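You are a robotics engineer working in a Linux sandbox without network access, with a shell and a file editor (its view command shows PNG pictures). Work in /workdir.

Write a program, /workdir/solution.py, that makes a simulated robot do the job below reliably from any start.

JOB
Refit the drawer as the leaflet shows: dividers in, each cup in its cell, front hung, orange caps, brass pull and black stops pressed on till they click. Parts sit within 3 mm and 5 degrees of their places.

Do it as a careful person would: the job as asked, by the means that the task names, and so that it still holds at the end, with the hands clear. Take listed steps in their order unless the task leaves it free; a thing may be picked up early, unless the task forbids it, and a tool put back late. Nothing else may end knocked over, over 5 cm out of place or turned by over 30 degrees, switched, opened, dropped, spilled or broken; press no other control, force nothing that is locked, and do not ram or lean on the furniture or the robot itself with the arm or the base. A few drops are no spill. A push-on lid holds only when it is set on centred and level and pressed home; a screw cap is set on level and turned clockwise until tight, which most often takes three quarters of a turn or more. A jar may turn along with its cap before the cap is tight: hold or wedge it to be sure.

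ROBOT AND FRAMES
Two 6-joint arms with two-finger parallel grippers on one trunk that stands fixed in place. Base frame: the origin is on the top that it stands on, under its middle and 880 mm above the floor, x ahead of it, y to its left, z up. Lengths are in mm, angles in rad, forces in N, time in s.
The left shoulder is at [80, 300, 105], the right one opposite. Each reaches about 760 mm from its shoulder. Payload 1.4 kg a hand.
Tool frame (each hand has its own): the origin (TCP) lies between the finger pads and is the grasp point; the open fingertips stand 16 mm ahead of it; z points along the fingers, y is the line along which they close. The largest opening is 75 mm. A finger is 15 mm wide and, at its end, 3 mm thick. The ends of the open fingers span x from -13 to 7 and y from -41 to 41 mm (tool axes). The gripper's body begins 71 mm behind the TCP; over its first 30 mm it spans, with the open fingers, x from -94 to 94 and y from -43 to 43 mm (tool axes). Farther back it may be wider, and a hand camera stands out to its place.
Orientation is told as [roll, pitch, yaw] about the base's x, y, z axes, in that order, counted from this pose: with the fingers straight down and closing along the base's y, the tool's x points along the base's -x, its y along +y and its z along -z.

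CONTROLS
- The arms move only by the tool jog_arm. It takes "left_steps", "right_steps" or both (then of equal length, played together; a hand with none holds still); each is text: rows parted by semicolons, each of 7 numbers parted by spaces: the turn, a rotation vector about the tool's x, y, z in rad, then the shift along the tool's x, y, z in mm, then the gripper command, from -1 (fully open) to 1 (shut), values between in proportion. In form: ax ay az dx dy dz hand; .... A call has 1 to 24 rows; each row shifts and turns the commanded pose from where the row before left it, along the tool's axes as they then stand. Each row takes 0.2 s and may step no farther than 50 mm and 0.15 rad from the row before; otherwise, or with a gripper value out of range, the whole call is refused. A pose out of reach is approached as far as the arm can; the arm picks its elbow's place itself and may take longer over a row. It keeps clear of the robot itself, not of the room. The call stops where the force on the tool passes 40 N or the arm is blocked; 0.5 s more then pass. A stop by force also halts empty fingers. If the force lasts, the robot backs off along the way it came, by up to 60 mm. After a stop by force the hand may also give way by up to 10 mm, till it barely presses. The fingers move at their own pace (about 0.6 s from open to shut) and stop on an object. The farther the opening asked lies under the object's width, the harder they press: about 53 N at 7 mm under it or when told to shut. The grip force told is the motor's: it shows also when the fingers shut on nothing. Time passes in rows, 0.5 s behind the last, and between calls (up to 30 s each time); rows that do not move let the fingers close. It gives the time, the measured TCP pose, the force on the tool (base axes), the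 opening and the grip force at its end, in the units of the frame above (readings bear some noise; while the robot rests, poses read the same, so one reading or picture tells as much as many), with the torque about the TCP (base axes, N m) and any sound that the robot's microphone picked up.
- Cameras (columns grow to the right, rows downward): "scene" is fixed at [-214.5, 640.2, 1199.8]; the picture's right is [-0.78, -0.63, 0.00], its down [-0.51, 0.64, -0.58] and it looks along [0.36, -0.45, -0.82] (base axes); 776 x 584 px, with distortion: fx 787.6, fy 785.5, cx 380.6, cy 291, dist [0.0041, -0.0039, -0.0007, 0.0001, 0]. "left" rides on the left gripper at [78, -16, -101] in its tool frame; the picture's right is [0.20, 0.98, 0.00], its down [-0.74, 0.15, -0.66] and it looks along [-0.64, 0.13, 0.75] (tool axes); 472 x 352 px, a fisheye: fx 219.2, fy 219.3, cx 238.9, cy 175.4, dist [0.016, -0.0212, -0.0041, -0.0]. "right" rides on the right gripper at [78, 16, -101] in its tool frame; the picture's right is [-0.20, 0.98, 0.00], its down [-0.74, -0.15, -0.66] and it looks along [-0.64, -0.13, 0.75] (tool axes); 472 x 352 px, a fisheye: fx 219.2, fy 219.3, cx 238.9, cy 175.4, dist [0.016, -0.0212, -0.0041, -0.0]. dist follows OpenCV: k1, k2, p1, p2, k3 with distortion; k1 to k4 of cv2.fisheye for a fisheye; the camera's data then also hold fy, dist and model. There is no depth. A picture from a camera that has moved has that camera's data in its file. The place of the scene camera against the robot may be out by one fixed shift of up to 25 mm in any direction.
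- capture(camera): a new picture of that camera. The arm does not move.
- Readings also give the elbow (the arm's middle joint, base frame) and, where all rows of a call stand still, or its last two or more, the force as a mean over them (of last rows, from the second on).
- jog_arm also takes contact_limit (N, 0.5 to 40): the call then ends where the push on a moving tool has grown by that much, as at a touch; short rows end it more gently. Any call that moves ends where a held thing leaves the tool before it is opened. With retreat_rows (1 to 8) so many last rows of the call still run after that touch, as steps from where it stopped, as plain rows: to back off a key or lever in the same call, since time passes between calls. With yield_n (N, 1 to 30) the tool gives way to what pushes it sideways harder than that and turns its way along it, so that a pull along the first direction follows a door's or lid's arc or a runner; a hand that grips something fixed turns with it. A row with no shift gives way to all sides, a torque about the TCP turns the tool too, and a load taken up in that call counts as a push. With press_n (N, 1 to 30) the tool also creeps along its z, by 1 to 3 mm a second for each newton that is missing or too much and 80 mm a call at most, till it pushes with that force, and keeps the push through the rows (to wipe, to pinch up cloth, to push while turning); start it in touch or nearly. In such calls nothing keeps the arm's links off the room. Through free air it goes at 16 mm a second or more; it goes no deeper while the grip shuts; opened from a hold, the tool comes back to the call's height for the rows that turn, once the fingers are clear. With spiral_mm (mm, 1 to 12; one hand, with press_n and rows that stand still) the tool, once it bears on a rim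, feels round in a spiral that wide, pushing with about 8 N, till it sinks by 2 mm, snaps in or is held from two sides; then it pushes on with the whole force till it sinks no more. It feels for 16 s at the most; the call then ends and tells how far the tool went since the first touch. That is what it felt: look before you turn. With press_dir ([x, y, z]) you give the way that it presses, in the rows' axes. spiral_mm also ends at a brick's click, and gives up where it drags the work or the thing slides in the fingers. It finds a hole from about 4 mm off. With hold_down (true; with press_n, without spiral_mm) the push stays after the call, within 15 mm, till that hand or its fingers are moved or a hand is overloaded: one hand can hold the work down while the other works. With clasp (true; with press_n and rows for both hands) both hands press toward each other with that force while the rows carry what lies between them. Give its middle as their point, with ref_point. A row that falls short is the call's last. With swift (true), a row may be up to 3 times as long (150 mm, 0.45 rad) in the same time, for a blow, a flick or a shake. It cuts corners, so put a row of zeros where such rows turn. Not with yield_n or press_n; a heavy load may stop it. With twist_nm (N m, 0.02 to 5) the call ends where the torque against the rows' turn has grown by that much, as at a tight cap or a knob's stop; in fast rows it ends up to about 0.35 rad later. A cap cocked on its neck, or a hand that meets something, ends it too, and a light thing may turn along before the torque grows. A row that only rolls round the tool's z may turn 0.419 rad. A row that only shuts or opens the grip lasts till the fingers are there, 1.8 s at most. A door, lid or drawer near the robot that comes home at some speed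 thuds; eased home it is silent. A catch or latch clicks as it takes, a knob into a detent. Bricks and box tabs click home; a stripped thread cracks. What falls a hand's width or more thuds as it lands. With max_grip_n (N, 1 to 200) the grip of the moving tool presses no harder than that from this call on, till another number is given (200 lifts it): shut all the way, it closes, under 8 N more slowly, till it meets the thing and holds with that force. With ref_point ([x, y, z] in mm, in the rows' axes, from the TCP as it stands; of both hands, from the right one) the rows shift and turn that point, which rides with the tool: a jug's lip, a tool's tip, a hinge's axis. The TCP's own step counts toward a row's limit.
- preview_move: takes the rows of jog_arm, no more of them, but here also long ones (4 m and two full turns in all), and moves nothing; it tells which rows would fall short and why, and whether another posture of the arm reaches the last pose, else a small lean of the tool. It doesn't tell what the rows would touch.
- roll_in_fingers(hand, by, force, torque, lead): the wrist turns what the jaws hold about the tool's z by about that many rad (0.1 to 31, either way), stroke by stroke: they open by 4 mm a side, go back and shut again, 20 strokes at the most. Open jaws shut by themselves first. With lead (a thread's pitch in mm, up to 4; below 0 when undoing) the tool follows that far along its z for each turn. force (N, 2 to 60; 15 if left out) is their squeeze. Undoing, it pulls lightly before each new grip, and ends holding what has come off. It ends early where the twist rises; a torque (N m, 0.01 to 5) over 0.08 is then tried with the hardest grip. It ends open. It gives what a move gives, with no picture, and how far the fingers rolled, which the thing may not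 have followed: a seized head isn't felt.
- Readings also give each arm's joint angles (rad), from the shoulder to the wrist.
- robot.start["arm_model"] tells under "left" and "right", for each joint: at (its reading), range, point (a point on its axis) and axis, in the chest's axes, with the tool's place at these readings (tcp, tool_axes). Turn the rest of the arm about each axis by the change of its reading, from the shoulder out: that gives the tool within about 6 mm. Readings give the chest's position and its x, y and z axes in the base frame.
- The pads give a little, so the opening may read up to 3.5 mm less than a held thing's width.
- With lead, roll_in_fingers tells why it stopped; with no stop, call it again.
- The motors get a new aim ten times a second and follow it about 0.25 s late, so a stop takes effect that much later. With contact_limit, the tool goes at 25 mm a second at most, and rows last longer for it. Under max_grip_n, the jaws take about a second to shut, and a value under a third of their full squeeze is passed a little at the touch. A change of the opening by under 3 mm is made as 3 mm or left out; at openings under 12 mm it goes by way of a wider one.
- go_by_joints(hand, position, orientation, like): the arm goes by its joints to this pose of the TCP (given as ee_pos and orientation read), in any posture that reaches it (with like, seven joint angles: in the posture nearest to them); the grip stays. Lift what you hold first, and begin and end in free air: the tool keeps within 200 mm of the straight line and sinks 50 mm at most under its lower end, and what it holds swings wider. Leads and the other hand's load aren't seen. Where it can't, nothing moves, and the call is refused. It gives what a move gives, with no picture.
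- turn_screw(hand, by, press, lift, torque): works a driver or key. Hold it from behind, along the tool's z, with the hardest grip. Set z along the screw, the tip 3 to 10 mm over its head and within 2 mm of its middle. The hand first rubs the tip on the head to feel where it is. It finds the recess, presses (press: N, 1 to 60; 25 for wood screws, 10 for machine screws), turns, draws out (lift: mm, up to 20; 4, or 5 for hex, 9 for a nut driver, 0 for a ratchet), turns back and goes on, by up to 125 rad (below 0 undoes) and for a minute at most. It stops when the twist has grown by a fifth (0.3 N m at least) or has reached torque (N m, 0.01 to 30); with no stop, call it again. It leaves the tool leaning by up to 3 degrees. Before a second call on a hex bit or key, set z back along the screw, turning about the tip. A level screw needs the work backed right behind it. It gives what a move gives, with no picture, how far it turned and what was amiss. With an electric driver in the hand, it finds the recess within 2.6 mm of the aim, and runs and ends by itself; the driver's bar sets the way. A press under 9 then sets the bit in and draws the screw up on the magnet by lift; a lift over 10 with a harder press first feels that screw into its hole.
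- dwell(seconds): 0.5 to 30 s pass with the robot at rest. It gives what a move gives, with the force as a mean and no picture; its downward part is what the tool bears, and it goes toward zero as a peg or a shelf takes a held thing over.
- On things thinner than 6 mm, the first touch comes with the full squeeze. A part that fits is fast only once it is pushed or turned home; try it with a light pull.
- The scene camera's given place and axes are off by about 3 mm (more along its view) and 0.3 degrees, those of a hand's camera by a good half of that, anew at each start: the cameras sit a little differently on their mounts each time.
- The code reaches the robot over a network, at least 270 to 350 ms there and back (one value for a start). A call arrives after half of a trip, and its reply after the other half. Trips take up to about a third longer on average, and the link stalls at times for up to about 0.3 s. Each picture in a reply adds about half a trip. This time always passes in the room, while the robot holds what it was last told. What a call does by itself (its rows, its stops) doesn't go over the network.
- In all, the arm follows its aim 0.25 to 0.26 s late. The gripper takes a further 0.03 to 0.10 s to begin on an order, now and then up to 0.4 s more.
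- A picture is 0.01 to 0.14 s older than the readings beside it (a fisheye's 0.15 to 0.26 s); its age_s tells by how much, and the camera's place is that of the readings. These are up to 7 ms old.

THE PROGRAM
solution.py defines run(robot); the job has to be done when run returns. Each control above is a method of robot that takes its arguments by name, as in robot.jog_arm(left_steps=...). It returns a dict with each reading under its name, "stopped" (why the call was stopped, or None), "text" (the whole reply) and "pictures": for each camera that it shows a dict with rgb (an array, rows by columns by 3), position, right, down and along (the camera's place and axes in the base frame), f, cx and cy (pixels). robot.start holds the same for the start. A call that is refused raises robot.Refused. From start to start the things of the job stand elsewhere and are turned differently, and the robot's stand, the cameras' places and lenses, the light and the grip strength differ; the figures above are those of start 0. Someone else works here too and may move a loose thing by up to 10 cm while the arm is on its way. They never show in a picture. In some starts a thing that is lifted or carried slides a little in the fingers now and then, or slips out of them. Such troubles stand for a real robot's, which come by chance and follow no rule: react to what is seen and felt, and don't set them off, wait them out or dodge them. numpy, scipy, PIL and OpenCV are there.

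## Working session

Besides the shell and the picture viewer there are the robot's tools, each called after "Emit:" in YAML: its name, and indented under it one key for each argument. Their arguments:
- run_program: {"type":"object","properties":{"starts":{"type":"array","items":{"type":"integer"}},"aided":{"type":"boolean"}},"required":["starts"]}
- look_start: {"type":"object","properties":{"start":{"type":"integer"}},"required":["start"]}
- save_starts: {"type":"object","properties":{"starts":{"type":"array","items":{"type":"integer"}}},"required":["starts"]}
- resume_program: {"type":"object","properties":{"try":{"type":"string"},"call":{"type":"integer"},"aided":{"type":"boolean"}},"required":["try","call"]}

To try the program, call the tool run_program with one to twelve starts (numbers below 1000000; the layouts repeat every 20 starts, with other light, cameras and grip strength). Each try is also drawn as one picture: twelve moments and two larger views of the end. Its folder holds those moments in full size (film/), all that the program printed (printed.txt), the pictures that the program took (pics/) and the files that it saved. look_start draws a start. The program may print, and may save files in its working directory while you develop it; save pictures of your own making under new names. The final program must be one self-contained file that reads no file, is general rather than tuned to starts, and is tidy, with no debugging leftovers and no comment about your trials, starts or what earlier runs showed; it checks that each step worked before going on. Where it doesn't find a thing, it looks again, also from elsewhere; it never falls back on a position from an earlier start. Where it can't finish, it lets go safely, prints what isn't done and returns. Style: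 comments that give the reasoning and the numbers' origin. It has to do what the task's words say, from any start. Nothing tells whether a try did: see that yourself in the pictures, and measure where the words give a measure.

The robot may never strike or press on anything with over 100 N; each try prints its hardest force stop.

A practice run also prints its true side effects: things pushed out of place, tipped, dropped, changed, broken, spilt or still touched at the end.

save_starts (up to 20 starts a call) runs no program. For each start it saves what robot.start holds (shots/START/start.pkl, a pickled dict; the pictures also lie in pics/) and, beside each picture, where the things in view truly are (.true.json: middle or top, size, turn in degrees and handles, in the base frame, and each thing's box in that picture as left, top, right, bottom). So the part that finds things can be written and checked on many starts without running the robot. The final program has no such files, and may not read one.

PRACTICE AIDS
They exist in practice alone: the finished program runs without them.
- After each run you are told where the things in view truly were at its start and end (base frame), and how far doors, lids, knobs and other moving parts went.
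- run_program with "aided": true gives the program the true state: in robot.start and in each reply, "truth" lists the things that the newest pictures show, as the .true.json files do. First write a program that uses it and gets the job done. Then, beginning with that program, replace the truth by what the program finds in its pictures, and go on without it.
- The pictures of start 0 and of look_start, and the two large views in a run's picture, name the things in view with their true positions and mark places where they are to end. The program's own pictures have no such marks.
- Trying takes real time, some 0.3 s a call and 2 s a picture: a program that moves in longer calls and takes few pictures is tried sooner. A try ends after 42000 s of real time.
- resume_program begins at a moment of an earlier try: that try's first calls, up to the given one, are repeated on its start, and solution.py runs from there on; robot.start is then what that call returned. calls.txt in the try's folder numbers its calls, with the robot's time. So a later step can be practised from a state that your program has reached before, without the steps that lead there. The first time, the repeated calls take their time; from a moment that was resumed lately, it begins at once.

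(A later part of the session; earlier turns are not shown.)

```bash
cd /workdir; cat src/f_skills.py
```

```text
# ---------------------------------------------------------------- handling

TIPS = 16               # mm that the fingertips stand ahead of the tool's origin
HARDEST_PUSH = 36       # N as read; at 40 the robot stops by itself
ATTEMPTS = 12           # at each step of the job
RELAY_COST = 4          # what a second grip counts, against the strains of a single one


def held_doubt(arm, slide=2.0, turn=0.03):
    """A held part can slide and turn only in the plane of the pads; it turns about their middle."""
    hand, lever = arm.hand.pose, np.eye(6)
    lever[:3, 3:] = np.cross(np.eye(3), arm.load.pose[:3, 3] - carry(hand, np.array([[0, 0, 6.0]]))).T
    return lever @ spread_of((slide, 0.8, slide), (0.008, turn, 0.006), hand[:3, :3]) @ lever.T


def sideways_doubt(arm):
    """One camera cannot tell how far off a small part is, so that stays as it was when taken."""
    ray = unit(arm.load.pose[:3, 3] - arm.camera()[:3, 3])
    spread = spread_of([1.5] * 3, [0.003] * 3)
    spread[:3, :3] -= (1.5 ** 2 - 0.1 ** 2) * np.outer(ray, ray)
    return spread


def offset(part, pose):
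    """How far the part's marks are from where pose would put them."""
    return carry(part.pose, part.marks) - carry(pose, part.marks)


class Fitter(Bench):

    # -- choosing an arm and a grip

    def strains(self, arm, part, hands, low, high, pressing=False):
        """For each pair of poses of a part and each hand on it (pose, opening): a cost of working
        between the two, which grows near a joint's limit and near things, or is endless."""
        poses, openings = (np.array(column) for column in zip(*hands))
        tools = (np.stack([low, high])[:, :, None] @ poses).reshape(2, -1, 4, 4)
        angles, openings = arm.solve(tools), np.tile(openings, len(low))
        margin, other = arm.margin(angles).min(0), self.other(arm)
        solids = self.obstacles(arm, but=[part, part.holders, other.hand, other.forearm])
        solids[solids[..., 2] < -0.99, 3] = -1e4    # the hand comes from above, so it gets under nothing
        costs = np.full(len(openings), np.inf)
        for opening in set(openings):
            usable = np.flatnonzero((openings == opening) & (margin > LIMIT_MARGIN))
            # The place of the fingers' ends is known best; the rest of the hand needs more room.
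            skin = arm.shape(opening).skin
            rooms = room(carry(tools[0, usable], skin), solids)
            clear = np.stack([rooms[:, skin[:, 2] > -30].min(1), rooms[:, skin[:, 2] <= -30].min(1) / 4])
            tight = np.maximum(10 - arm.elbow_room(angles[:, usable]).min(0), 0)
            # Far out, the arm is soft and its errors grow, and it is too weak to press things home.
            far = np.maximum(norm(tools[0, usable, :2, 3] - arm.pedestal.pose[:2, 3], axis=1) - 400, 0)
            # Beyond the drawer's other side it is in the other arm's way.
            across = np.maximum(-tools[0, usable, 1, 3] * arm.sign - 130, 0)
            cost = (0.02 / (margin[usable] - 0.05) + tight / 20 + far / (6 if pressing else 120)
                    + across / 10 + (1.5 / np.maximum(clear, 0.3)).sum(0))
            costs[usable] = np.where(clear.min(0) > 0.3, cost, np.inf)
        return costs.reshape(len(low), -1)

    def snags(self, arm, part, grip):
        """A further cost of taking a part with a grip: the camera must see it from there, and
        close to the arm's own base the robot has the last word."""
        tool = part.pose @ grip.taking
        eye = (raised(tool, 20) @ arm.seat())[:3, 3]
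        unseen = hidden(carry(part.pose, part.patches) - (0, 0, 7), eye, self.obstacles(arm, but=[part]))
        cost = 10 * (unseen.mean() > 0.5)
        if arm.elbow_room(arm.solve(tool)) > 15:
            return cost
        if arm.asked_opening != grip.wide:
            arm.set_opening(grip.wide)      # the robot judges by the fingers as they stand
        # The commands run ahead of the hand, so the pose should be allowed some mm nearer too.
        inward = unit((arm.pedestal.pose[:3, 3] - tool[:3, 3]) * (1, 1, 0))
        for spare, risk in ((16, 0), (12, 0.7), (8, 2), (4, 4), (0, 8)):
            if arm.can_take(frame(spare * inward) @ np.array([raised(tool, 35), tool])):
                return cost + risk
        return np.inf

    def resting_places(self, part, count):
        """Random free poses for a part: on its side of the board, or on the table ahead of the drawer."""
        around = self.fixed + [one for one in self.parts if one.found and not one.placed and one is not part]
        solids, rests = solids_of(around + [self.front] * self.front.placed), []
        foot = part.foot + 6 * np.sign(part.foot) - (0, 0, 1)
        for _ in range(int(part.size.max() / 12)):      # a long part fits in few places
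            places = np.vstack([RNG.uniform((-147, 170, BOARD), (200, 430, BOARD), (2000, 3)),
                                RNG.uniform((-230, -120, 0), (-180, 120, 0), (400, 3))])
            places[:, 1] *= np.sign(part.pose[1, 3])
            poses = frame(places, RNG.uniform(-np.pi, np.pi, (len(places), 1)) * (0, 0, 1))
            # It needs 6 mm more ground than the least, and 13 mm to everything else.
            poses = poses[room(carry(poses, foot), self.board.solids()).max(1) < 0]
            for points in (part.marks, part.skin[::3]):
                poses = poses[room(carry(poses, points) + (0, 0, 13), solids).min(1) > 12.9]
            rests += list(poses)
        return RNG.permutation(np.reshape(rests, (-1, 4, 4)))[:count]

    def choose_move(self, part, goal, direct):
        """The arm, grip and pose for a part's next move, and whether that pose is its goal.

        Where no single grip serves, or direct is false, the part is put down to be taken anew.
        """
        goals = part.alike(goal)

        def taking(arm, grips, poses):
            hands = [(grip.taking, grip.wide) for grip in grips]
            costs = self.strains(arm, part, hands, poses, raised(poses, part.lift)) + [grip.cost for grip in grips]
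            return np.where(np.outer(poses[:, 2, 2] < 0.9, [grip.inside for grip in grips]), np.inf, costs)

        def fitting(arm, grips):
            hands = [(grip.pose, grip.narrow) for grip in grips]
            return self.strains(arm, part, hands, goals, goals @ part.entry[0], bool(part.pokes))

        def first_allowed(moves, limit):
            for cost, arm, grip, pose, final in sorted(moves, key=lambda move: move[0])[:30]:
                stations = np.array([pose @ part.entry[0] if final else raised(pose, part.lift), raised(pose, -8)])
                if cost < limit and arm.can_take(stations @ grip.pose):
                    return arm, grip, pose, final

        def ways_to_take(grips):
            for arm in self.arms:
                costs = taking(arm, grips, part.swing()).max(0)
                costs[np.argsort(costs)[120:]] = np.inf
                costs += [cost < np.inf and self.snags(arm, part, grip) for cost, grip in zip(costs, grips)]
                usable = np.argsort(costs)[:np.isfinite(costs).sum()]
                if len(usable):
                    yield arm, [grips[i] for i in usable], costs[usable]

        held = [(arm, [Grip(inv(arm.in_hand), arm.grip.width)], [0]) for arm in self.arms if arm.load is part]
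        takes = held or list(ways_to_take(part.grips))
        directs = [(cost, arm, grips[grip], goals[turn], True) for arm, grips, take in takes
                   for (turn, grip), cost in np.ndenumerate(take + fitting(arm, grips))]
        move = first_allowed(directs * direct, RELAY_COST)
        if move:
            return move
        if all(costs[0] > 2 * RELAY_COST for _, _, costs in takes):
            takes += ways_to_take(part.odd_grips(1500) + part.pin_grips)
        plain = sorted(part.grips, key=lambda grip: grip.cost)[:48]
        rests = self.resting_places(part, 12000 // len(plain))
        if part.pose[2, 2] < 0.5 and part.falls:
            fall = max(part.falls, key=lambda fall: np.abs(fall[2, :3]) @ np.abs(part.pose[2, :3]))
            rests = np.vstack([rests, rests[rests[:, 2, 3] == BOARD] @ fall])
        # Where it could be taken from there but not fitted, one more relay is reckoned with.
        onward = np.min([taking(arm, plain, rests) + np.minimum(fitting(arm, plain).min(0), 5 * RELAY_COST)
                         for arm in self.arms], (0, 2))
        # A long part is hard to swing round.
        onward += RELAY_COST + norm(gap(rests, goal)[:, 3:], axis=1) * part.size.max() / 2000
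        relays, rests, onward = [], part.alike(rests), np.repeat(onward, len(goals))
        for arm, grips, take in takes:
            hands = [(grip.pose, grip.wide) for grip in grips[:48 // len(goals)]]
            costs = self.strains(arm, part, hands, rests, raised(rests, part.lift)) + take[:len(hands)]
            relays += [(cost + onward[rest], arm, grips[grip], rests[rest], False)
                       for (rest, grip), cost in np.ndenumerate(costs)]
        for moves in (relays + directs * direct, relays, directs):
            move = first_allowed(moves, np.inf)
            if move:
                return move
        part.found = bool(held)     # perhaps it was mistaken
        raise Setback("no grip on the %s can be reached" % part.name)

    # -- taking and letting go

    def pick(self, arm, part, grip):
        """Grip the part and lift it clear of its neighbours."""
        grip.cost += 1      # should this fail, another grip gets its turn
        # From so far above the grip, the tips clear the part's top by 6 mm.
        above = carry(part.pose, part.skin)[:, 2].max() - (part.pose @ grip.pose)[2, 3] + TIPS + 6
        arm.set_opening(grip.wide, max_grip_n=200)
        self.descend(arm, raised(part.pose @ grip.taking, above + 14))
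        part.known = False
        for _ in range(3):
            expected = part.pose
            arm.approach([raised(expected @ grip.taking, above)])
            seen = self.search(part, [self.look(arm)], resting_doubt(part, 4)) > part.least_fit
            part.found = seen and np.abs(offset(part, expected)).max() < 6
            if part.found or not seen:
                break
        if not part.found:
            raise Setback("the %s is not where it was" % part.name)
        tool, arm.grip, arm.work = part.pose @ grip.taking, grip, part
        arm.approach([raised(tool, above), tool], speed=24)
        arm.relax()
        if arm.hand.pose[2, 3] > tool[2, 3] + 6:
            raise Setback("the fingers do not come down over the %s" % part.name)
        arm.set_opening(0, max_grip_n=part.squeeze)
        if not arm.holds(part):
            part.found = False
            raise Setback("the fingers missed the %s" % part.name)
        # The pads have centred and squared it; only an offset in their plane is left.
        away = gap(np.eye(4), inv(tool) @ arm.tool()) * (1, 0, 1, 0, 1, 0)
        arm.load, arm.in_hand = part, inv(grip.pose @ frame(away[:3], away[3:]))
        grip.cost -= 1
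        arm.update_bodies()
        if len(part.swing()) > 1:
            arm.follow(arm.reach(part.swing()[1:] @ inv(arm.in_hand)), 30, free=False)
        self.rise(arm, part.lift)

    def release(self, arm):
        """Let go without pressing, and lift the fingertips clear of the part."""
        part, arm.load = arm.load, None
        arm.relax()
        arm.set_opening(arm.grip.narrow, max_grip_n=200)
        self.rise(arm, part.lift)

    def set_down(self, arm, pose):
        """Stand the held part on a free place."""
        part = arm.load
        self.descend(arm, raised(pose, part.lift) @ inv(arm.in_hand))
        arm.slide(raised(pose, 20) @ inv(arm.in_hand), 60)
        self.track(arm, [self.look(arm)])
        arm.approach([raised(pose, h) @ inv(arm.in_hand) for h in (8, -5)], free=False)
        self.release(arm)
        part.pose = motion(gap(pose, part.pose) * (1, 1, 0, 0, 0, 1), pose[:3, 3]) @ pose
        part.found = self.search(part, [self.look(arm)], resting_doubt(part, 4), 4) > part.least_fit

    def put_away(self, arm):
        """Get rid of the held part: on a free place if one can be reached, else on what is below."""
        part, hand = arm.load, [(inv(arm.in_hand), arm.grip.narrow)]
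        rests = self.resting_places(part, 500)
        costs = self.strains(arm, part, hand, rests, raised(rests, part.lift))[:, 0]
        if np.isfinite(costs).any():
            return self.set_down(arm, rests[costs.argmin()])
        under = self.obstacles(arm, but=[part])
        drop = next(h for h in range(0, 500, 2) if room(carry(raised(part.pose, -h), part.skin), under).min() < 1)
        arm.slide(raised(arm.tool(), -drop - 2), SLOW, free=False)
        self.release(arm)
        part.found = False

    # -- fitting

    def track(self, arm, views):
        """Measure how the held part lies in the hand; search farther if it may have slid."""
        part = arm.load
        if not arm.holds(part):
            raise Setback("the %s has left the fingers" % part.name)
        if part.small:
            # Its few edges would fit in many places, so it is not searched for, and it is
            # kept in the pads' middle.
            self.measure(part, views, sideways_doubt(arm))
            arm.learn_seat()
            middle = frame((0, -(arm.in_hand @ arm.grip.pose)[1, 3], 0))
            return self.put(part, arm.hand.pose @ middle @ arm.in_hand)
        fit = self.measure(part, views, held_doubt(arm))
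        for slide, turn, tries in ((4, 0.06, 4), (8, 0.25, 26)):
            before, evidence = part.pose, part.evidence
            if fit < PART_SURE:
                better = self.search(part, views, held_doubt(arm, slide, turn), tries)
                # A wrong pose may fit a larger share of fewer edges, so a long jump needs evidence.
                if better > fit + 0.03 and part.evidence > evidence + norm(gap(before, part.pose)[:3]) / 6:
                    fit = better
                else:
                    self.put(part, before)
                    part.evidence = evidence
        if fit > PART_SURE and len(views) > 1:
            arm.learn_seat()

    def watch(self, arm):
        self.track(arm, [self.look(one) for one in ([arm] if arm.load.small else self.arms)])

    def align(self, arm, pose):
        """Hold the part at pose, and learn from there how it lies in the hand."""
        for _ in range(4):
            arm.approach([pose @ inv(arm.in_hand)])
            self.watch(arm)
            if np.abs(offset(arm.load, pose) * (1, 1, 0.5)).max() < 1.6:
                return

    def stir(self, arm, pose):
        """Press lightly and move the held part round pose, first toward its lower side.

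        Its friction keeps it some 4 mm behind the command.
        """
        part = arm.load
        shares = np.linspace(0, 1, 25)
        turns = np.arctan2(-part.pose[2, 1], -part.pose[2, 0]) + np.r_[0, shares * 4 * np.pi, 0]
        spiral = np.r_[0.8, 0.5 + shares / 2, 0] * [np.cos(turns), np.sin(turns), 0 * turns]
        poses = pose @ frame(spiral.T * (*part.sway, 0))
        arm.follow(arm.reach(poses @ inv(arm.in_hand)), SLOW, push=2.0, free=False)

    def lower(self, arm, goal):
        """Take the held part in along its entry and on down. Gives False where it is held up."""
        part, entered = arm.load, goal @ arm.load.entry[-1]

        def height():
            return offset(part, goal)[:, 2].max()

        arm.approach(goal @ part.entry[1:] @ inv(arm.in_hand), free=False)
        if height() > part.gate - 4:
            arm.slide(entered @ inv(arm.in_hand), SLOW, push=3.0, free=False)
        # A part that catches at one end turns in the fingers, which only a picture tells.
        self.watch(arm)
        if part.pokes:
            # A push fit is not stirred, for its stud would lever it round in the fingers.
            too_low = part.gate - height()
            arm.slide(raised(goal, 2) @ inv(arm.in_hand), SLOW, push=8.0, free=False)
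            on = np.abs(offset(part, goal)).max() < 4 or part.snapped
            if part.small and not on and abs(too_low) < 3.5 and height() > part.gate - 5:
                # It stands on the stud's top, whose height tells how far from the camera it is.
                ray = part.pose[:3, 3] - arm.camera()[:3, 3]
                self.put(part, frame(ray * too_low / ray[2]) @ part.pose)
            return on
        if height() > part.gate - 3:
            self.stir(arm, entered)
            self.watch(arm)
            if height() > part.gate - 3:
                return False
        while height() > 2.5:
            before = height()
            arm.slide(raised(goal, max(before - 14, 0)) @ inv(arm.in_hand), SLOW, push=part.drag, free=False)
            if height() > max(before - 3, 6):
                self.stir(arm, raised(goal, height() - 3))
            if height() > before - 3:
                break
        return height() < 6     # nothing is left to catch on so low

    def press(self, part):
        """Push a part that sits on its stud home with the shut fingertips, harder until it snaps.

        In the grip it would slide from about 23 N on.
        """
        hands, pose = [(poke.pose, 0) for poke in part.pokes], part.pose
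        pokes = [(cost + poke.cost, arm, poke) for arm in self.arms for poke, cost
                 in zip(part.pokes, self.strains(arm, part, hands, pose[None], raised(pose, 30)[None], True)[0])]
        _, arm, poke = min(pokes, key=lambda one: one[0])
        poke.cost += 0.5        # should this fail, another gets its turn
        tool, arm.work = pose @ poke.pose, part
        arm.set_opening(0)
        self.descend(arm, raised(tool, 30))
        for _ in range(2):
            arm.approach([raised(tool, 10)])
            self.look(arm)
        arm.approach([raised(tool, 10), tool], free=False)
        angles = arm.reach([tool])
        for force in range(6, 62, 4):
            # The links bend by about 1 mm for each 4 N; deeper than that, the tips have slid off.
            slid = arm.tool()[2, 3] < tool[2, 3] - 7 - force / 4
            if part.snapped or slid or arm.force[2] > HARDEST_PUSH:
                break
            arm.follow(angles, 5, push=force, free=False)
        arm.relax()
        self.rise(arm, 30)

    def insert(self, arm, goal):
        """Bring the held part to its goal, while the other hand's camera watches."""
        part, helper = arm.load, self.other(arm)
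        self.descend(arm, goal @ part.entry[0] @ inv(arm.in_hand))
        view = self.look(arm)
        self.track(arm, [view])
        if not part.small:
            helper.set_opening(0)
            works = np.array([goal @ part.entry[1], goal, raised(goal, part.lift)]) @ inv(arm.in_hand)
            self.view_of(helper, part, held_doubt(arm), [view], works)
        # Where the middle fails, four points round it are tried, farther out at each go.
        angles = RNG.uniform(0, np.pi) + np.array([0, 0.5, 1, 1.5]) * np.pi
        ring = np.stack([np.cos(angles), np.sin(angles), 0 * angles], 1) * (1.3 + 0.7 * part.goes)
        for aim in [goal, goal, *frame(ring) @ goal]:
            self.align(arm, aim @ part.entry[1])
            if self.lower(arm, aim):
                return self.release(arm)
            arm.relax()
            arm.lift(max(part.entry[1, 2, 3] - offset(part, goal)[:, 2].mean(), 0) + 3)
        raise Setback("the %s does not go in" % part.name)

    def seated(self, part, goal):
        """Tell by the cameras whether a part that was let go sits in its place."""
        goals = part.alike(goal)
        goal, doubt = goals[norm(gap(goals, part.pose)[:, 3:], axis=1).argmin()], spread_of([2] * 3, [0.02] * 3)
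        arms = sorted(self.arms, key=lambda arm: arm.work is not part)
        views = [self.look(arm) for arm in arms[:2 - part.small]]
        for arm in (None, *arms):
            if arm:
                views.append(self.view_of(arm, part, doubt, views))
            part.found = self.search(part, views, doubt, 2) > PART_SEEN
            errors = offset(part, goal)
            # Grooves, cells and studs let it come down so far only in its place.
            down = errors[:, 2].mean() < (4.5 if part.pokes else 2.5)
            if part.snapped or (part.found and down and np.abs(errors).max() < 4.5):
                part.pose, part.found = goal, True
                return True
        return False

    def recover(self):
        """After a setback: tell what the hands still hold, and bring them up into free air."""
        for arm in self.arms:
            if arm.load and arm.load.snapped:
                self.release(arm)
            if arm.load and not arm.holds(arm.load):
                arm.load.found, arm.load.fell, arm.load = False, True, None
            if not arm.load and arm.asked_opening == 0 and arm.opening > 1:
                arm.set_opening(min(arm.opening + 9, 75), max_grip_n=200)
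        for arm in [arm for arm in self.arms if not self.withdraw(arm)]:
            self.send_home(self.other(arm))     # it may be in the way
            self.withdraw(arm)

    def withdraw(self, arm):
        """Lift a hand that is low or was stopped. Gives False where it is stopped on the way."""
        try:
            if arm.hand.pose[2, 3] < 130 or not arm.synced:
                arm.lift(max(135 - arm.hand.pose[2, 3], 25))
        except Setback as setback:
            self.note(setback)
            return False
        return True

    def advance(self, part, goal):
        """Bring a part one station nearer to its goal."""
        if part.placed:
            return
        held = any(arm.load for arm in self.arms)
        if not held and part.found and norm(part.pose[:3, 3] - goal[:3, 3]) < 10:
            if self.seated(part, goal):
                if part.pokes and not part.snapped:
                    self.make_way()
                    self.press(part)
                part.known = part.placed = part.snapped or not part.pokes
                return
        self.make_way()
        if not part.found:
            self.find(part)
        # A grip that has failed twice is given up.
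        part.goes = part.goes + 1 if held else 0
        if part.goes > 2:
            return self.put_away(self.left if self.left.load else self.right)
        arm, grip, pose, final = self.choose_move(part, goal, part.goes < 2)
        if not held:
            self.pick(arm, part, grip)
        (self.insert if final else self.set_down)(arm, pose)

    def install(self, part, goal):
        """Bring a part to its goal. With a second grip and a press that takes three stations."""
        for _ in range(6):
            self.advance(part, goal)
            if part.placed:
                return self.secure()
        raise Setback("the %s is not in its place" % part.name)

    def secure(self):
        """After a pop one of the push fits is loose, and it is the one that snaps when pressed again."""
        if not any(arm.popped for arm in self.arms):
            return
        self.left.popped = self.right.popped = False
        for part in self.parts:
            if part.placed and part.pokes:
                part.snapped, goal = False, part.pose
                if self.seated(part, goal):
                    self.make_way()
                    self.press(part)
                else:
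                    part.placed = part.known = False
                    self.persist(self.install, part, goal)
                if part.snapped:
                    return

    def persist(self, step, *arguments):
        """Do a step. After a setback, get clear and take it up again."""
        for attempt in range(ATTEMPTS):
            try:
                if attempt:
                    self.recover()
                return step(*arguments)
            except TROUBLES as setback:
                self.note(setback)
        raise Setback("one step failed %d times" % ATTEMPTS)

    def note(self, setback):
        print("Setback: %s." % setback)
```

```bash
cd /workdir; cat src/g_job.py; cat src/b_kit.py
```

```text
# ---------------------------------------------------------------- the job

CUP_COLOURS = ("red", "blue", "yellow", "white")
FRONT_PLACE = upright(-121, 0, RIM - BRACKET_UNDERSIDE)
CAP_SEAT = FRONT_PLACE[2, 3] + BRACKET_TOP


class Job(Fitter):

    def __init__(self, robot):
        self.front = make_front()
        parts = [self.front]
        parts += [make_divider("short divider", 206, LONG_GROOVES, 0) for _ in SHORT_GROOVES]
        parts += [make_divider("long divider", 306, SHORT_GROOVES, 36) for _ in LONG_GROOVES]
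        parts += [make_cup(colour) for colour in CUP_COLOURS] + [make_pull()]
        parts += [make_plug("orange cap", "orange", 16, 16, FRONT_STUD_TOP - CAP_SEAT) for _ in FRONT_STUDS]
        parts += [make_plug("black stop", "black", 18, 14, BACK_STUD_TOP - RIM) for _ in BACK_STUDS]
        super().__init__(robot, parts)
        self.plan = {}

    def survey(self):
        """Find the kit and its parts with both hand cameras, and read the leaflet."""
        views = []
        for part in self.parts:
            part.found = part.known = False
        for arm in self.arms:
            arm.sync()
            arm.set_opening(0)
            arm.slide(raised(arm.tool(), 20), 60)
            arm.follow([arm.solve(hand_pose((0, 190 * arm.sign, 165), -1.4 * arm.sign, 0.1))], FAST)
            views.append(self.look(arm))
            self.go(arm, arm.solve(hand_pose((-20, 70 * arm.sign, 150), -0.3 * arm.sign, 0.15)))
            views.append(self.look(arm))
            arm.home = arm.solve(hand_pose((0, 300 * arm.sign, 160), 0, 0.1))
            spots = np.mgrid[-140:210:25, 190:441:25, 50:51].reshape(3, -1).T * (1., arm.sign, 1)
            for _ in range(5):
                views.append(self.scout(arm, spots, views))
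            self.go(arm, arm.home)
        # The largest first, since a short divider's edges also fit on a long one.
        for kind in dict.fromkeys(part.name for part in sorted(self.parts, key=lambda part: -part.size.max())):
            twins = [part for part in self.parts if part.name == kind]
            self.detect(twins, views, BOARD + np.array(twins[0].stands))
        self.read_plan(views)
        for part in self.parts:
            if part.found:
                part.holders.pose = part.pose
                self.fixed.append(part.holders)

    def read_plan(self, views):
        """Tell from the leaflet's plan which cell each cup belongs in."""
        patch = np.array(list(itertools.product((-10, 0, 10), repeat=2)))
        on_sheet = PLAN_MIDDLE + PLAN_SCALE * (CELLS[:, None] + patch)[..., ::-1]
        points = carry(self.leaflet.pose, np.insert(on_sheet, 0, -0.5, axis=2))
        for _ in range(4):
            hues = np.array([colour_at(cell, views, solids_of(self.fixed))[:2] for cell in points])
            hues -= np.median(hues, 0)      # most cells show the bare wood, in the same light
            for colour in CUP_COLOURS:
                printed = 0.55 * np.subtract(COLOURS[colour], COLOURS["birch"])[:2]     # print is paler
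                misses = norm(hues - printed, axis=1)
                if misses.min() < norm(printed) / 2:
                    self.plan[colour] = CELLS[misses.argmin()]
            if len({tuple(cell) for cell in self.plan.values()}) == len(CUP_COLOURS):
                return
            self.plan, views = {}, [self.scout(self.right, points[:, 4], views) for _ in range(2)]
        raise Setback("the leaflet's plan cannot be read")

    def find(self, part):
        """Look for a part round where it last was, then over the whole board and the table before it."""
        spots, views = np.mgrid[-240:210:25, -437:440:25, 50:51].reshape(3, -1).T * 1.0, []
        distances = norm(spots[:, :2] - part.pose[:2, 3], axis=1)
        near = spots[distances < distances.min() + 130]
        for spots, arms in ((near, [self.left if near[:, 1].mean() > 0 else self.right]), (spots, self.arms)):
            for arm in arms:
                arm.set_opening(0)      # shut fingers hide the least
                views += [self.scout(arm, spots, views) for _ in range(3 + len(arms) // 2)]
                self.make_way()
            self.detect([part], views, [*BOARD + np.array(part.stands), 0, FLOOR])
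            if part.pin_grips and not part.found:
                self.detect_toppled(part, views)
            if part.found:
                return
        part.fell = True
        raise Setback("the %s cannot be found" % part.name)

    def steps(self):
        """The leaflet's order: each step is a method and its arguments."""
        def fit(kind, goal):
            spare = [part for part in self.parts if part.name == kind and not part.placed]
            return self.install, max(spare, key=lambda part: part.found), goal

        yield self.survey,
        for x in LONG_GROOVES:
            yield fit("long divider", upright(x, 0, FLOOR, np.pi / 2))
        for y in SHORT_GROOVES:
            yield fit("short divider", upright(0, y, FLOOR))
        # From the back, so that the hands reach over no cup. A held cup seems about 1 mm nearer
        # to the hand's camera than it is, and would catch on the divider behind its cell.
        for colour, (x, y) in sorted(self.plan.items(), key=lambda entry: -entry[1][0]):
            yield fit(colour + " cup", upright(x - 0.8, y, FLOOR))
        yield fit("front", FRONT_PLACE)
        for x, y in FRONT_STUDS:
            yield fit("orange cap", upright(x, y, CAP_SEAT))
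        yield fit("brass pull", FRONT_PLACE @ frame((-PULL_HOLES, 0, 85 - PULL_SEAT)))
        for x, y in BACK_STUDS:
            yield fit("black stop", upright(x, y, RIM))

    def finish(self):
        """Put down what a hand still holds, bring the hands clear and tell what is left to do."""
        for _ in range(3):
            try:
                self.recover()
                for arm in self.arms:
                    if arm.load:
                        self.put_away(arm)
                # They end beside the drawer and turned to it, so that their cameras show the work.
                for arm in self.arms:
                    arm.home = arm.solve(hand_pose((0, 280 * arm.sign, 160), -1.0 * arm.sign, 0.2))
                self.make_way()
                break
            except TROUBLES as setback:
                self.note(setback)
        left = [part.name for part in self.parts if not part.placed]
        print("Not fitted: %s." % ", ".join(left) if left else "The drawer is refitted.")


def run(robot):
    job = Job(robot)
    try:
        for step in job.steps():
            job.persist(*step)
    except Setback as setback:
        print("Giving up, since %s." % setback)
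    job.finish()

# ---------------------------------------------------------------- the kit
# Sizes are the kit's own, in mm. The kit's frame has its origin on the table under the
# drawer's middle, x toward the drawer's back and z up.

BOARD, FLOOR, RIM = 16.0, 30.0, 85.8        # heights: work board, drawer floor, wall tops
LONG_GROOVES, SHORT_GROOVES = (34, -34), (-90, -30, 30, 90)
FRONT_STUDS = [(-87, -126), (-87, 126)]
BACK_STUDS = [(107.2, -120), (107.2, 120)]
FRONT_STUD_TOP, BACK_STUD_TOP = 99.0, 95.0

# The parts' colours in the hand cameras, as logarithms: red over green, blue over green, brightness.
COLOURS = dict(red=(1.07, -0.13, 4.0), blue=(-0.46, 0.54, 4.0), yellow=(0.3, -1.1, 4.3),
               white=(0.05, -0.08, 4.9), orange=(0.47, -0.58, 4.9), black=(0.08, -0.04, 4.1),
               brass=(0.24, -0.64, 4.8), sage=(-0.03, -0.12, 5.2), walnut=(0.33, -0.27, 4.4),
               birch=(0.27, -0.38, 5.0))
COLOUR_SCATTER = np.array([0.08, 0.1, 0.35])
LIT = np.array([0.75, 0.75, 1.15])      # a cup's outside is so much paler and brighter than its inside


def spans(half, cuts, width):
    """What is left of -half..half between cuts of this width."""
    ends = [-half] + [c + s * width / 2 for c in sorted(cuts) for s in SIDES] + [half]
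    return list(zip(ends[::2], ends[1::2]))


def make_drawer():
    """200 x 300 inside; 8 mm walls lined with 4 mm plates, whose 6.6 mm gaps are the grooves."""
    drawer = Thing("drawer")
    outline = [(112, 162), (112, -162), (-112, -162), (-112, 162), (112, 162)]
    for z in (24, RIM):
        drawer.line(*[(x, y, z) for x, y in outline])
    drawer.block((-112, 112), (-162, 162), (BOARD, FLOOR))
    for x, y in outline[1:]:
        drawer.line((x, y, 24), (x, y, RIM))
    for s in SIDES:
        drawer.block((104 * s, 112 * s), (-162, 162), (FLOOR, RIM))
        drawer.block((-112, 112), (154 * s, 162 * s), (FLOOR, RIM))
        for a, b in spans(150, SHORT_GROOVES, 6.6):
            drawer.block((100 * s, 104 * s), (a, b), (FLOOR, RIM - 2))
            drawer.line((100 * s, a, RIM - 5), (100 * s, a, FLOOR), (100 * s, b, FLOOR),
                        (100 * s, b, RIM - 5))
            drawer.line((100 * s, a + 3, RIM), (100 * s, b - 3, RIM))
        for a, b in spans(100, LONG_GROOVES, 6.6):
            drawer.block((a, b), (150 * s, 154 * s), (FLOOR, RIM - 2))
            drawer.line((a, 150 * s, RIM - 5), (a, 150 * s, FLOOR), (b, 150 * s, FLOOR),
                        (b, 150 * s, RIM - 5))
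            drawer.line((a + 3, 150 * s, RIM), (b - 3, 150 * s, RIM))
        # The corner blocks that carry the front's studs.
        drawer.block((-100, -75), (114 * s, 150 * s), (FLOOR, RIM))
        drawer.line((-75, 114 * s, FLOOR), (-75, 114 * s, RIM))
        for z in (FLOOR, RIM):
            drawer.line((-100, 114 * s, z), (-75, 114 * s, z), (-75, 150 * s, z))
    for x, y in FRONT_STUDS:
        drawer.post(x, y, (RIM, FRONT_STUD_TOP - 2), 2.9)
    for x, y in BACK_STUDS:
        drawer.post(x, y, (RIM, BACK_STUD_TOP - 2), 2.9)
    return drawer


def make_board():
    """The work board with the blocks that hold the drawer and the leaflet's plinth."""
    board = Thing("board")
    board.block((-147, 210), (-430, 430), (0, BOARD))
    board.line((-147, -430, BOARD), (-147, 430, BOARD))
    board.block((-1000, 1000), (-1000, 1000), (-50, 0))
    board.block((124, 300), (-199.3, 199.3), (BOARD, 60))
    for s in SIDES:
        board.line((124, 199.3 * s, 60), (124, 199.3 * s, BOARD), (200, 199.3 * s, BOARD))
        board.box((-87, -37), (162 * s, 174.3 * s), (BOARD, 40.5))
        board.box((43, 93), (162 * s, 174.3 * s), (BOARD, 40.5))
        board.block((-122, -112), (85 * s, 135 * s), (BOARD, 25))
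    return board


# The leaflet's plan "from above": where it shows the drawer's middle (y, z), and its scale.
PLAN_MIDDLE, PLAN_SCALE = np.array([-101, 51.4]), 0.259
CELLS = np.array(list(itertools.product((-68.5, 0, 68.5), (-120, -60, 0, 60, 120))))


def make_leaflet():
    """It leans back by 30 degrees; its frame has z up the sheet and x into it."""
    leaflet = Thing("leaflet")
    leaflet.block((0, 10), (-210.8, 210.8), (0, 300))
    leaflet.line((0, -210.8, 280), (0, -210.8, 0), (0, 210.8, 0), (0, 210.8, 280))
    leaflet.pose = frame((127.2, 0, 64.5), (0, np.pi / 6, 0))
    return leaflet


def make_hand(opening):
    """A gripper in its tool frame. Its wedge fingers flare on the side away from the camera;
    the hollow of that flare counts as filled."""
    hand = Thing("hand")
    for s in SIDES:
        def across(thickness):
            return s * opening / 2, s * (opening / 2 + thickness)
        hand.block((-5, 5), across(3), (16, 0), (-23, 7), across(6), spacing=6)
        hand.block((-23, 7), across(6), (0, -59), (-94, 10), across(23), spacing=8)
        hand.block((-94, 10), across(23), (-59, -72), (-94, 11), across(27), spacing=20)
    hand.block((-94, 12), (-34, 34), (-64, -72), spacing=60)        # the fingers' carriages
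    hand.block((-94, 3), (-46, 46), (-72, -100), spacing=30)
    hand.block((-76, -12), (-32, 32), (-100, -260), spacing=60)
    return hand


class Grip:
    """A tool pose in a part's frame, and the part's width between the pads.

    The open hand may come down shy of that pose, along its closing line; the fingers then
    slide the part over as they shut.
    """

    def __init__(self, pose, width, cost=0.0, shy=0.0, inside=False):
        self.pose, self.width, self.cost = pose, width, cost + abs(shy) / 10
        self.taking = pose @ frame((0, shy, 0))
        self.wide = min(width + 20, 75)         # the opening to take it
        self.narrow = min(width + 9, 75)        # and to let go of it
        self.inside = inside                    # a finger reaches into the part


class Part(Thing):
    """A thing to fit. Its frame has z up and its origin in the middle of its underside."""

    def __init__(self, name, size, colour):
        super().__init__(name)
        self.size, self.colour = np.array(size, float), np.array(COLOURS[colour])
        # Errors of place are judged at its marks, and its colour at its patches.
        self.marks = np.array([(i, j, 0) for i in SIDES for j in SIDES]) * self.size / 2
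        self.foot = np.sign(self.marks) * (3 + self.size / 12)      # it stands if there is ground under these
        self.patches = np.vstack([self.marks * share for share in (0, 0.25, 0.5)]) + (0, 0, size[2])
        self.dyed = np.zeros((0, 3))    # points just inside its outline, if its hue is unlike the wood's
        self.turns = (0, np.pi)         # turns about z that leave it looking the same
        self.stances = [np.eye(4)]      # the ways it stands, which a look at its top does not tell apart
        self.falls = []                 # the ways it may lie and still be set upright again
        self.least_fit = 0.3            # the share of its edges that must be found to believe in it
        self.squeeze = 200              # N; 200 is the full grip
        self.give = 4.5                 # mm that the opening may read under its width
        self.weight = 0.3               # N
        self.speed = FAST               # at which it is carried
        self.drag = 1.5                 # N that it may take to slide it down into its place
        self.stands = (0,)              # how far above the board it may be stored
        self.holders = Thing("holders")     # what it is stored in, which stays behind
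        self.movable = False            # it stands free, so that someone may shift it
        self.small = max(size) < 25     # in the hand, the fingers hide it from the other hand's camera
        self.pokes = []                 # for a push fit: tool poses whose shut fingertips press it home
        self.grips = []
        self.pin_grips = []             # for a slab that has toppled and is to be swung upright
        self.lift = size[2] + 22        # so far up it is clear of its neighbours
        self.gate = RIM - FLOOR         # how far above its place it may first catch on something
        self.sway = (7, 7)              # mm along its x and y by which it is stirred where it catches
        self.entry = None               # poses against its place: it arrives, is measured, goes in
        self.found = False              # its pose is known well enough to keep clear of it
        self.known = False              # its pose is measured and it has not been touched since
        self.fell = False               # it has slipped or gone missing, so it may lie on its side
        self.goes = 0                   # how often it was tried in vain in the present grip
        self.evidence = 0               # how many more of its edges were last found than by chance
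        self.snapped = False            # it was heard to snap home
        self.placed = False

    def alike(self, poses):
        """For each pose in turn, all the poses that look the same."""
        return (poses[..., None, :, :] @ frame(turn=np.outer(self.turns, (0, 0, 1)))).reshape(-1, 4, 4)

    def swing(self):
        """The poses through which it comes upright about its foot, if it is a toppled slab."""
        tilt = np.arctan2(-self.pose[2, 0], self.pose[2, 2]) * bool(self.pin_grips)
        return self.pose @ frame(turn=np.linspace((0, 0, 0), (0, -tilt, 0), int(abs(tilt) / 0.15) + 1))

    def add_grips(self, height, ahead, widths, tilts, shies=(0,)):
        """Grips from above. The point of the pads that is so far ahead of the tool's origin
        comes to this height; widths maps the hand's yaw to the part's width that way.
        A hand that leans backward costs more, since its flare then comes low."""
        for (yaw, width), tilt, shy in itertools.product(widths.items(), tilts, shies):
            pose = hand_pose((0, 0, height), yaw, tilt) @ frame((0, 0, -ahead))
            self.grips.append(Grip(pose, width, max(tilt, -4 * tilt), shy))

    def odd_grips(self, count):
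        """Grips for a tight spot: its plain ones, less open, shifted along it (to 14 mm from its ends),
        turned if it is round, and leaning more or less (little over a long part, which the hand would meet)."""
        grips, lean, spin = [], 0.4 if self.size.max() < 100 else 0.1, 0.26 * (len(self.turns) > 2)
        for plain, shares in zip(RNG.choice(self.grips, count), RNG.uniform(-1, 1, (count, 3))):
            closing, pads = plain.pose[:3, 1], (plain.pose @ (0, 0, 10, 1))[:3]
            along = unit(np.cross(closing, (0, 0, 1)))
            shift = shares[0] * np.clip(np.abs(along) @ self.size / 2 - 14, 0, 30)
            pose = motion(np.r_[shift * along, shares[1] * lean * closing], pads) @ plain.pose
            pose = upright(0, 0, 0, shares[2] * spin) @ pose
            grips.append(Grip(pose, plain.width, plain.cost + norm(shares), inside=plain.inside))
            grips[-1].wide = grips[-1].narrow
        return grips

    def on_top(self, x, yaw, tilt):
        """The fingers end in an arc of about 8 mm radius; this tool pose sets it on the top at x."""
        return hand_pose((x, 0, self.size[2] + 8), yaw, tilt) @ frame((0.5, 0, -8))

    def add_pokes(self, x):
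        """A leaning hand cocks the part on its stud, where it may jam; so leaning costs much."""
        self.pokes = [Grip(self.on_top(x, yaw, tilt), 0, 30 * tilt)
                      for yaw in np.arange(12) * np.pi / 6 for tilt in (0, 0.1, 0.2, 0.3, 0.4)]

    def set_entry(self, *waypoints):
        """Waypoints are a shift along its x, a height over the gate, and a dip of its x end."""
        self.entry = np.array([frame((x, 0, self.gate + z), (0, dip, 0)) for x, z, dip in waypoints])


def make_divider(name, length, notches, notch_z):
    """6 x 36 mm strips with 6.6 mm notches that reach half way, from notch_z."""
    part = Part(name, (length, 6, 36), "walnut")
    part.block((-length / 2, length / 2), (-3, 3), (18, 36 - notch_z))
    for y in (-3, 3):
        part.line((-length / 2, y, notch_z), (-length / 2, y, 36 - notch_z),
                  (length / 2, y, 36 - notch_z), (length / 2, y, notch_z))
    for a, b in spans(length / 2, notches, 6.6):
        part.block((a, b), (-3, 3), (18, notch_z))
        part.line(*[(x, y, notch_z) for x, y in ((a, -3), (b, -3), (b, 3), (a, 3), (a, -3))])
    for x, y in itertools.product(notches, (-3, 3)):
        part.line((x - 3.3, y, notch_z), (x - 3.3, y, 18), (x + 3.3, y, 18), (x + 3.3, y, notch_z))
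    for s in SIDES:
        part.line((s * length / 2, -3, 36 - notch_z), (s * length / 2, 3, 36 - notch_z))
    part.patches[:, 2] -= 6
    part.least_fit = 0.24       # its lower edges are faint in the rack's shade
    part.add_grips(27, 0, {0: 6, np.pi: 6}, (0.18, 0.26, 0.35, 0.44, 0.53, 0.62))
    # Level, it has only 1 mm to spare at either end. So one end goes in first, aimed at the
    # middle of its 4 mm deep groove, and is pushed to that groove's bottom to clear the other.
    dip = 12 / length
    # The arm's friction swallows some 4 mm of that push.
    part.set_entry((-1.5, 32, dip), (-1.5, 12, dip), (-1.5, 0, dip), (5.5, 0, dip), (5.5, -5, 0), (1, -8, 0))
    return part


# Loose parts may be shifted close to the drawer or the leaflet, where only a leaning hand has room.
LEANS = (-0.6, -0.3, 0, 0.15, 0.3, 0.45, 0.6, 0.85)


CUP_SLOPE = 2.8 / 52        # a cup narrows by 2.8 mm a side toward its foot


def make_cup(colour):
    """Thin-walled, with rounded corners."""
    part = Part(colour + " cup", (60, 52, 52), colour)
    for x, y in ((30, 22), (26, 26)):
        part.block((2.8 - x, x - 2.8), (2.8 - y, y - 2.8), (0, 51), (-x, x), (-y, y))
    for x, y, z in ((30.3, 26.3, 52), (27.8, 23.8, 52), (27.3, 23.3, 0)):
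        for s in SIDES:
            part.line((4 - x, s * y, z), (x - 4, s * y, z))
            part.line((s * x, 4 - y, z), (s * x, y - 4, z))
    for i, j in itertools.product(SIDES, SIDES):
        ends = np.linspace((23.4 * i, 19.4 * j, 2), (26.2 * i, 22.2 * j, 50), 4)
        part.posts += [(ends[k:k + 2], 4) for k in range(3)]
    part.dyed = np.array([(i * (23.6 + CUP_SLOPE * z), j * (19.6 + CUP_SLOPE * z), z) for z in (3, 26, 49)
                          for i, j in itertools.product((-1, 0, 1), repeat=2) if i or j])
    part.squeeze, part.movable, part.drag = 14, True, 0
    # The fingertips stay above the dividers, whose tops are 16 mm under a seated cup's rim.
    widths = {0: 52, np.pi: 52, np.pi / 2: 60, -np.pi / 2: 60}
    part.add_grips(47, 10, widths, LEANS)
    # Where the open hand has no room round it, one of its 2.5 mm walls is pinched.
    for grip, s in itertools.product(list(part.grips), SIDES):
        outward = s * grip.pose[:3, 1]
        wall = frame((grip.width / 2 - 1.3) * outward + (0, 0, 47), CUP_SLOPE * np.cross((0, 0, 1), outward))
        part.grips.append(Grip(wall @ raised(grip.pose, -47), 2.5, grip.cost + 2.5, inside=True))
    # On its side it is taken aslant and swung upright; if need be, it is first moved as it lies.
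    for lean in (-1.5, -0.8, 1.05, 1.5):
        part.add_grips(40, 10, widths, [lean])
        for grip in part.grips[-len(widths):]:
            grip.cost = 3 * lean ** 2
    for axis, quarter in itertools.product(np.eye(3)[:2], range(4)):
        tipped = frame(turn=axis * (np.pi / 2 - CUP_SLOPE)) @ frame((0, 0, -26))
        fall = upright(0, 0, 0, quarter * np.pi / 2) @ tipped
        part.falls.append(raised(fall, -carry(fall, part.skin)[:, 2].min()))
    part.set_entry((0, 26, 0), (0, 6, 0), (0, -8, 0))
    return part


def make_plug(name, colour, diameter, height, stud):
    """A cap or a stop: round, with a hole from below and a dome of about 2 mm on top."""
    part = Part(name, (diameter, diameter, height), colour)
    part.post(0, 0, (0.7, height - 2.2), diameter / 2)
    for z in (0.7, height - 2.2):
        part.ring(0, 0, z, diameter / 2 - 0.2)
    part.marks = np.array([(0, 0, 0), (0, 0, height)])
    part.turns = np.arange(12) * np.pi / 6
    part.weight, part.movable, part.give = 0.05, True, 8        # rubber squashes in the grip
    part.add_pokes(0)
    # The fingertips stay 4 mm above its underside, so that they don't land before it is home.
    part.add_grips(9.5, 11, {yaw: diameter for yaw in part.turns}, LEANS)
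    part.gate = stud
    part.set_entry((0, 32, 0), (0, 5, 0), (0, -6, 0))
    return part


EITHER_WAY = [upright(0, 0, 0, yaw) for yaw in (0, np.pi)]
BRACKET_UNDERSIDE, BRACKET_TOP = 56.8, 59.6     # above the front's lower edge


def make_front():
    """The front panel, with two brackets toward x and two pins for the pull."""
    part = Part("front", (18, 360, 85), "sage")
    part.box((-9, 9), (-180, 180), (0, 85))
    for s in SIDES:
        part.box((9, 44), (115 * s, 137 * s), (BRACKET_UNDERSIDE, BRACKET_TOP))
        part.box((9, 11.5), (115 * s, 137 * s), (BRACKET_TOP, 77))
        part.ring(34, 126 * s, BRACKET_TOP, 3.4)
        part.post(0, 22 * s, (85, 91), 2)
        part.holders.block((-15, 15), (86 * s, 104 * s), (0, 26))
    part.turns, part.stances, part.weight = (0,), EITHER_WAY, 3.0
    part.speed = FAST / 2       # a slab of 18 x 85 mm topples if it lands at 160 mm/s
    # The fingertips stay above the drawer's front wall, which ends 28 mm under the hung front's top.
    part.add_grips(78, 0, {np.pi / 2: 18, -np.pi / 2: 18}, (0, 0.15, 0.3, 0.45))
    # Lying, it is wider than the fingers open, but they can pinch its two pins.
    part.pin_grips = [Grip(part.on_top(0, yaw, tilt), 48, 2 * (tilt - 0.4) ** 2)
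                      for yaw in (0, np.pi) for tilt in np.arange(-0.75, 1.4, 0.15)]
    # It comes from ahead of the drawer and is laid against its wall, which squares it to the studs.
    part.lift, part.gate, part.sway = 45, FRONT_STUD_TOP - RIM, (0, 10)
    part.set_entry((-22, 18, 0), (-4, 6, 0), (2, 5, 0), (2, -7, 0))
    return part


PULL_HOLES, PULL_SEAT = 6.8, 10.0       # where its holes are in x, and its seat above its lips' ends


def make_pull():
    """A channel with 2.5 mm lips. Its thick half, with two holes, lies on the front's top edge."""
    part = Part("brass pull", (40.4, 72, 15.6), "brass")
    part.block((-20.2, 20.2), (-36, 36), (13, 15.6))
    part.block((-2.5, 20.2), (-36, 36), (PULL_SEAT, 15.6))
    profile = [(-20.2, 15.6), (-20.2, 0), (-17.7, 0), (-17.7, 13), (-2.5, 13), (-2.5, PULL_SEAT),
               (17.7, PULL_SEAT), (17.7, 0), (20.2, 0), (20.2, 15.6), (-20.2, 15.6)]
    for s in SIDES:
        part.block((17.7 * s, 20.2 * s), (-36, 36), (0, 13))
        part.line(*[(x, 36 * s, z) for x, z in profile])
        part.ring(PULL_HOLES, 22 * s, 15.6, 2.6)
        for z in (0, 15.6):
            part.line((20.2 * s, -36, z), (20.2 * s, 36, z))
    part.holders.block((-2, 16), (-30, 30), (-6, PULL_SEAT))
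    part.turns, part.stances, part.weight, part.stands = (0,), EITHER_WAY, 1.0, (6, 0)
    part.add_pokes(PULL_HOLES)
    part.add_grips(8, 9, {np.pi / 2: 40.4, -np.pi / 2: 40.4}, (-0.45, -0.3, -0.15, 0, 0.15, 0.3), (0, -4, 4))
    part.gate = 7                       # the pins stand 7 mm over the hung front
    part.set_entry((0, 25, 0), (0, 8, 0), (0, -5, 0))
    return part
```

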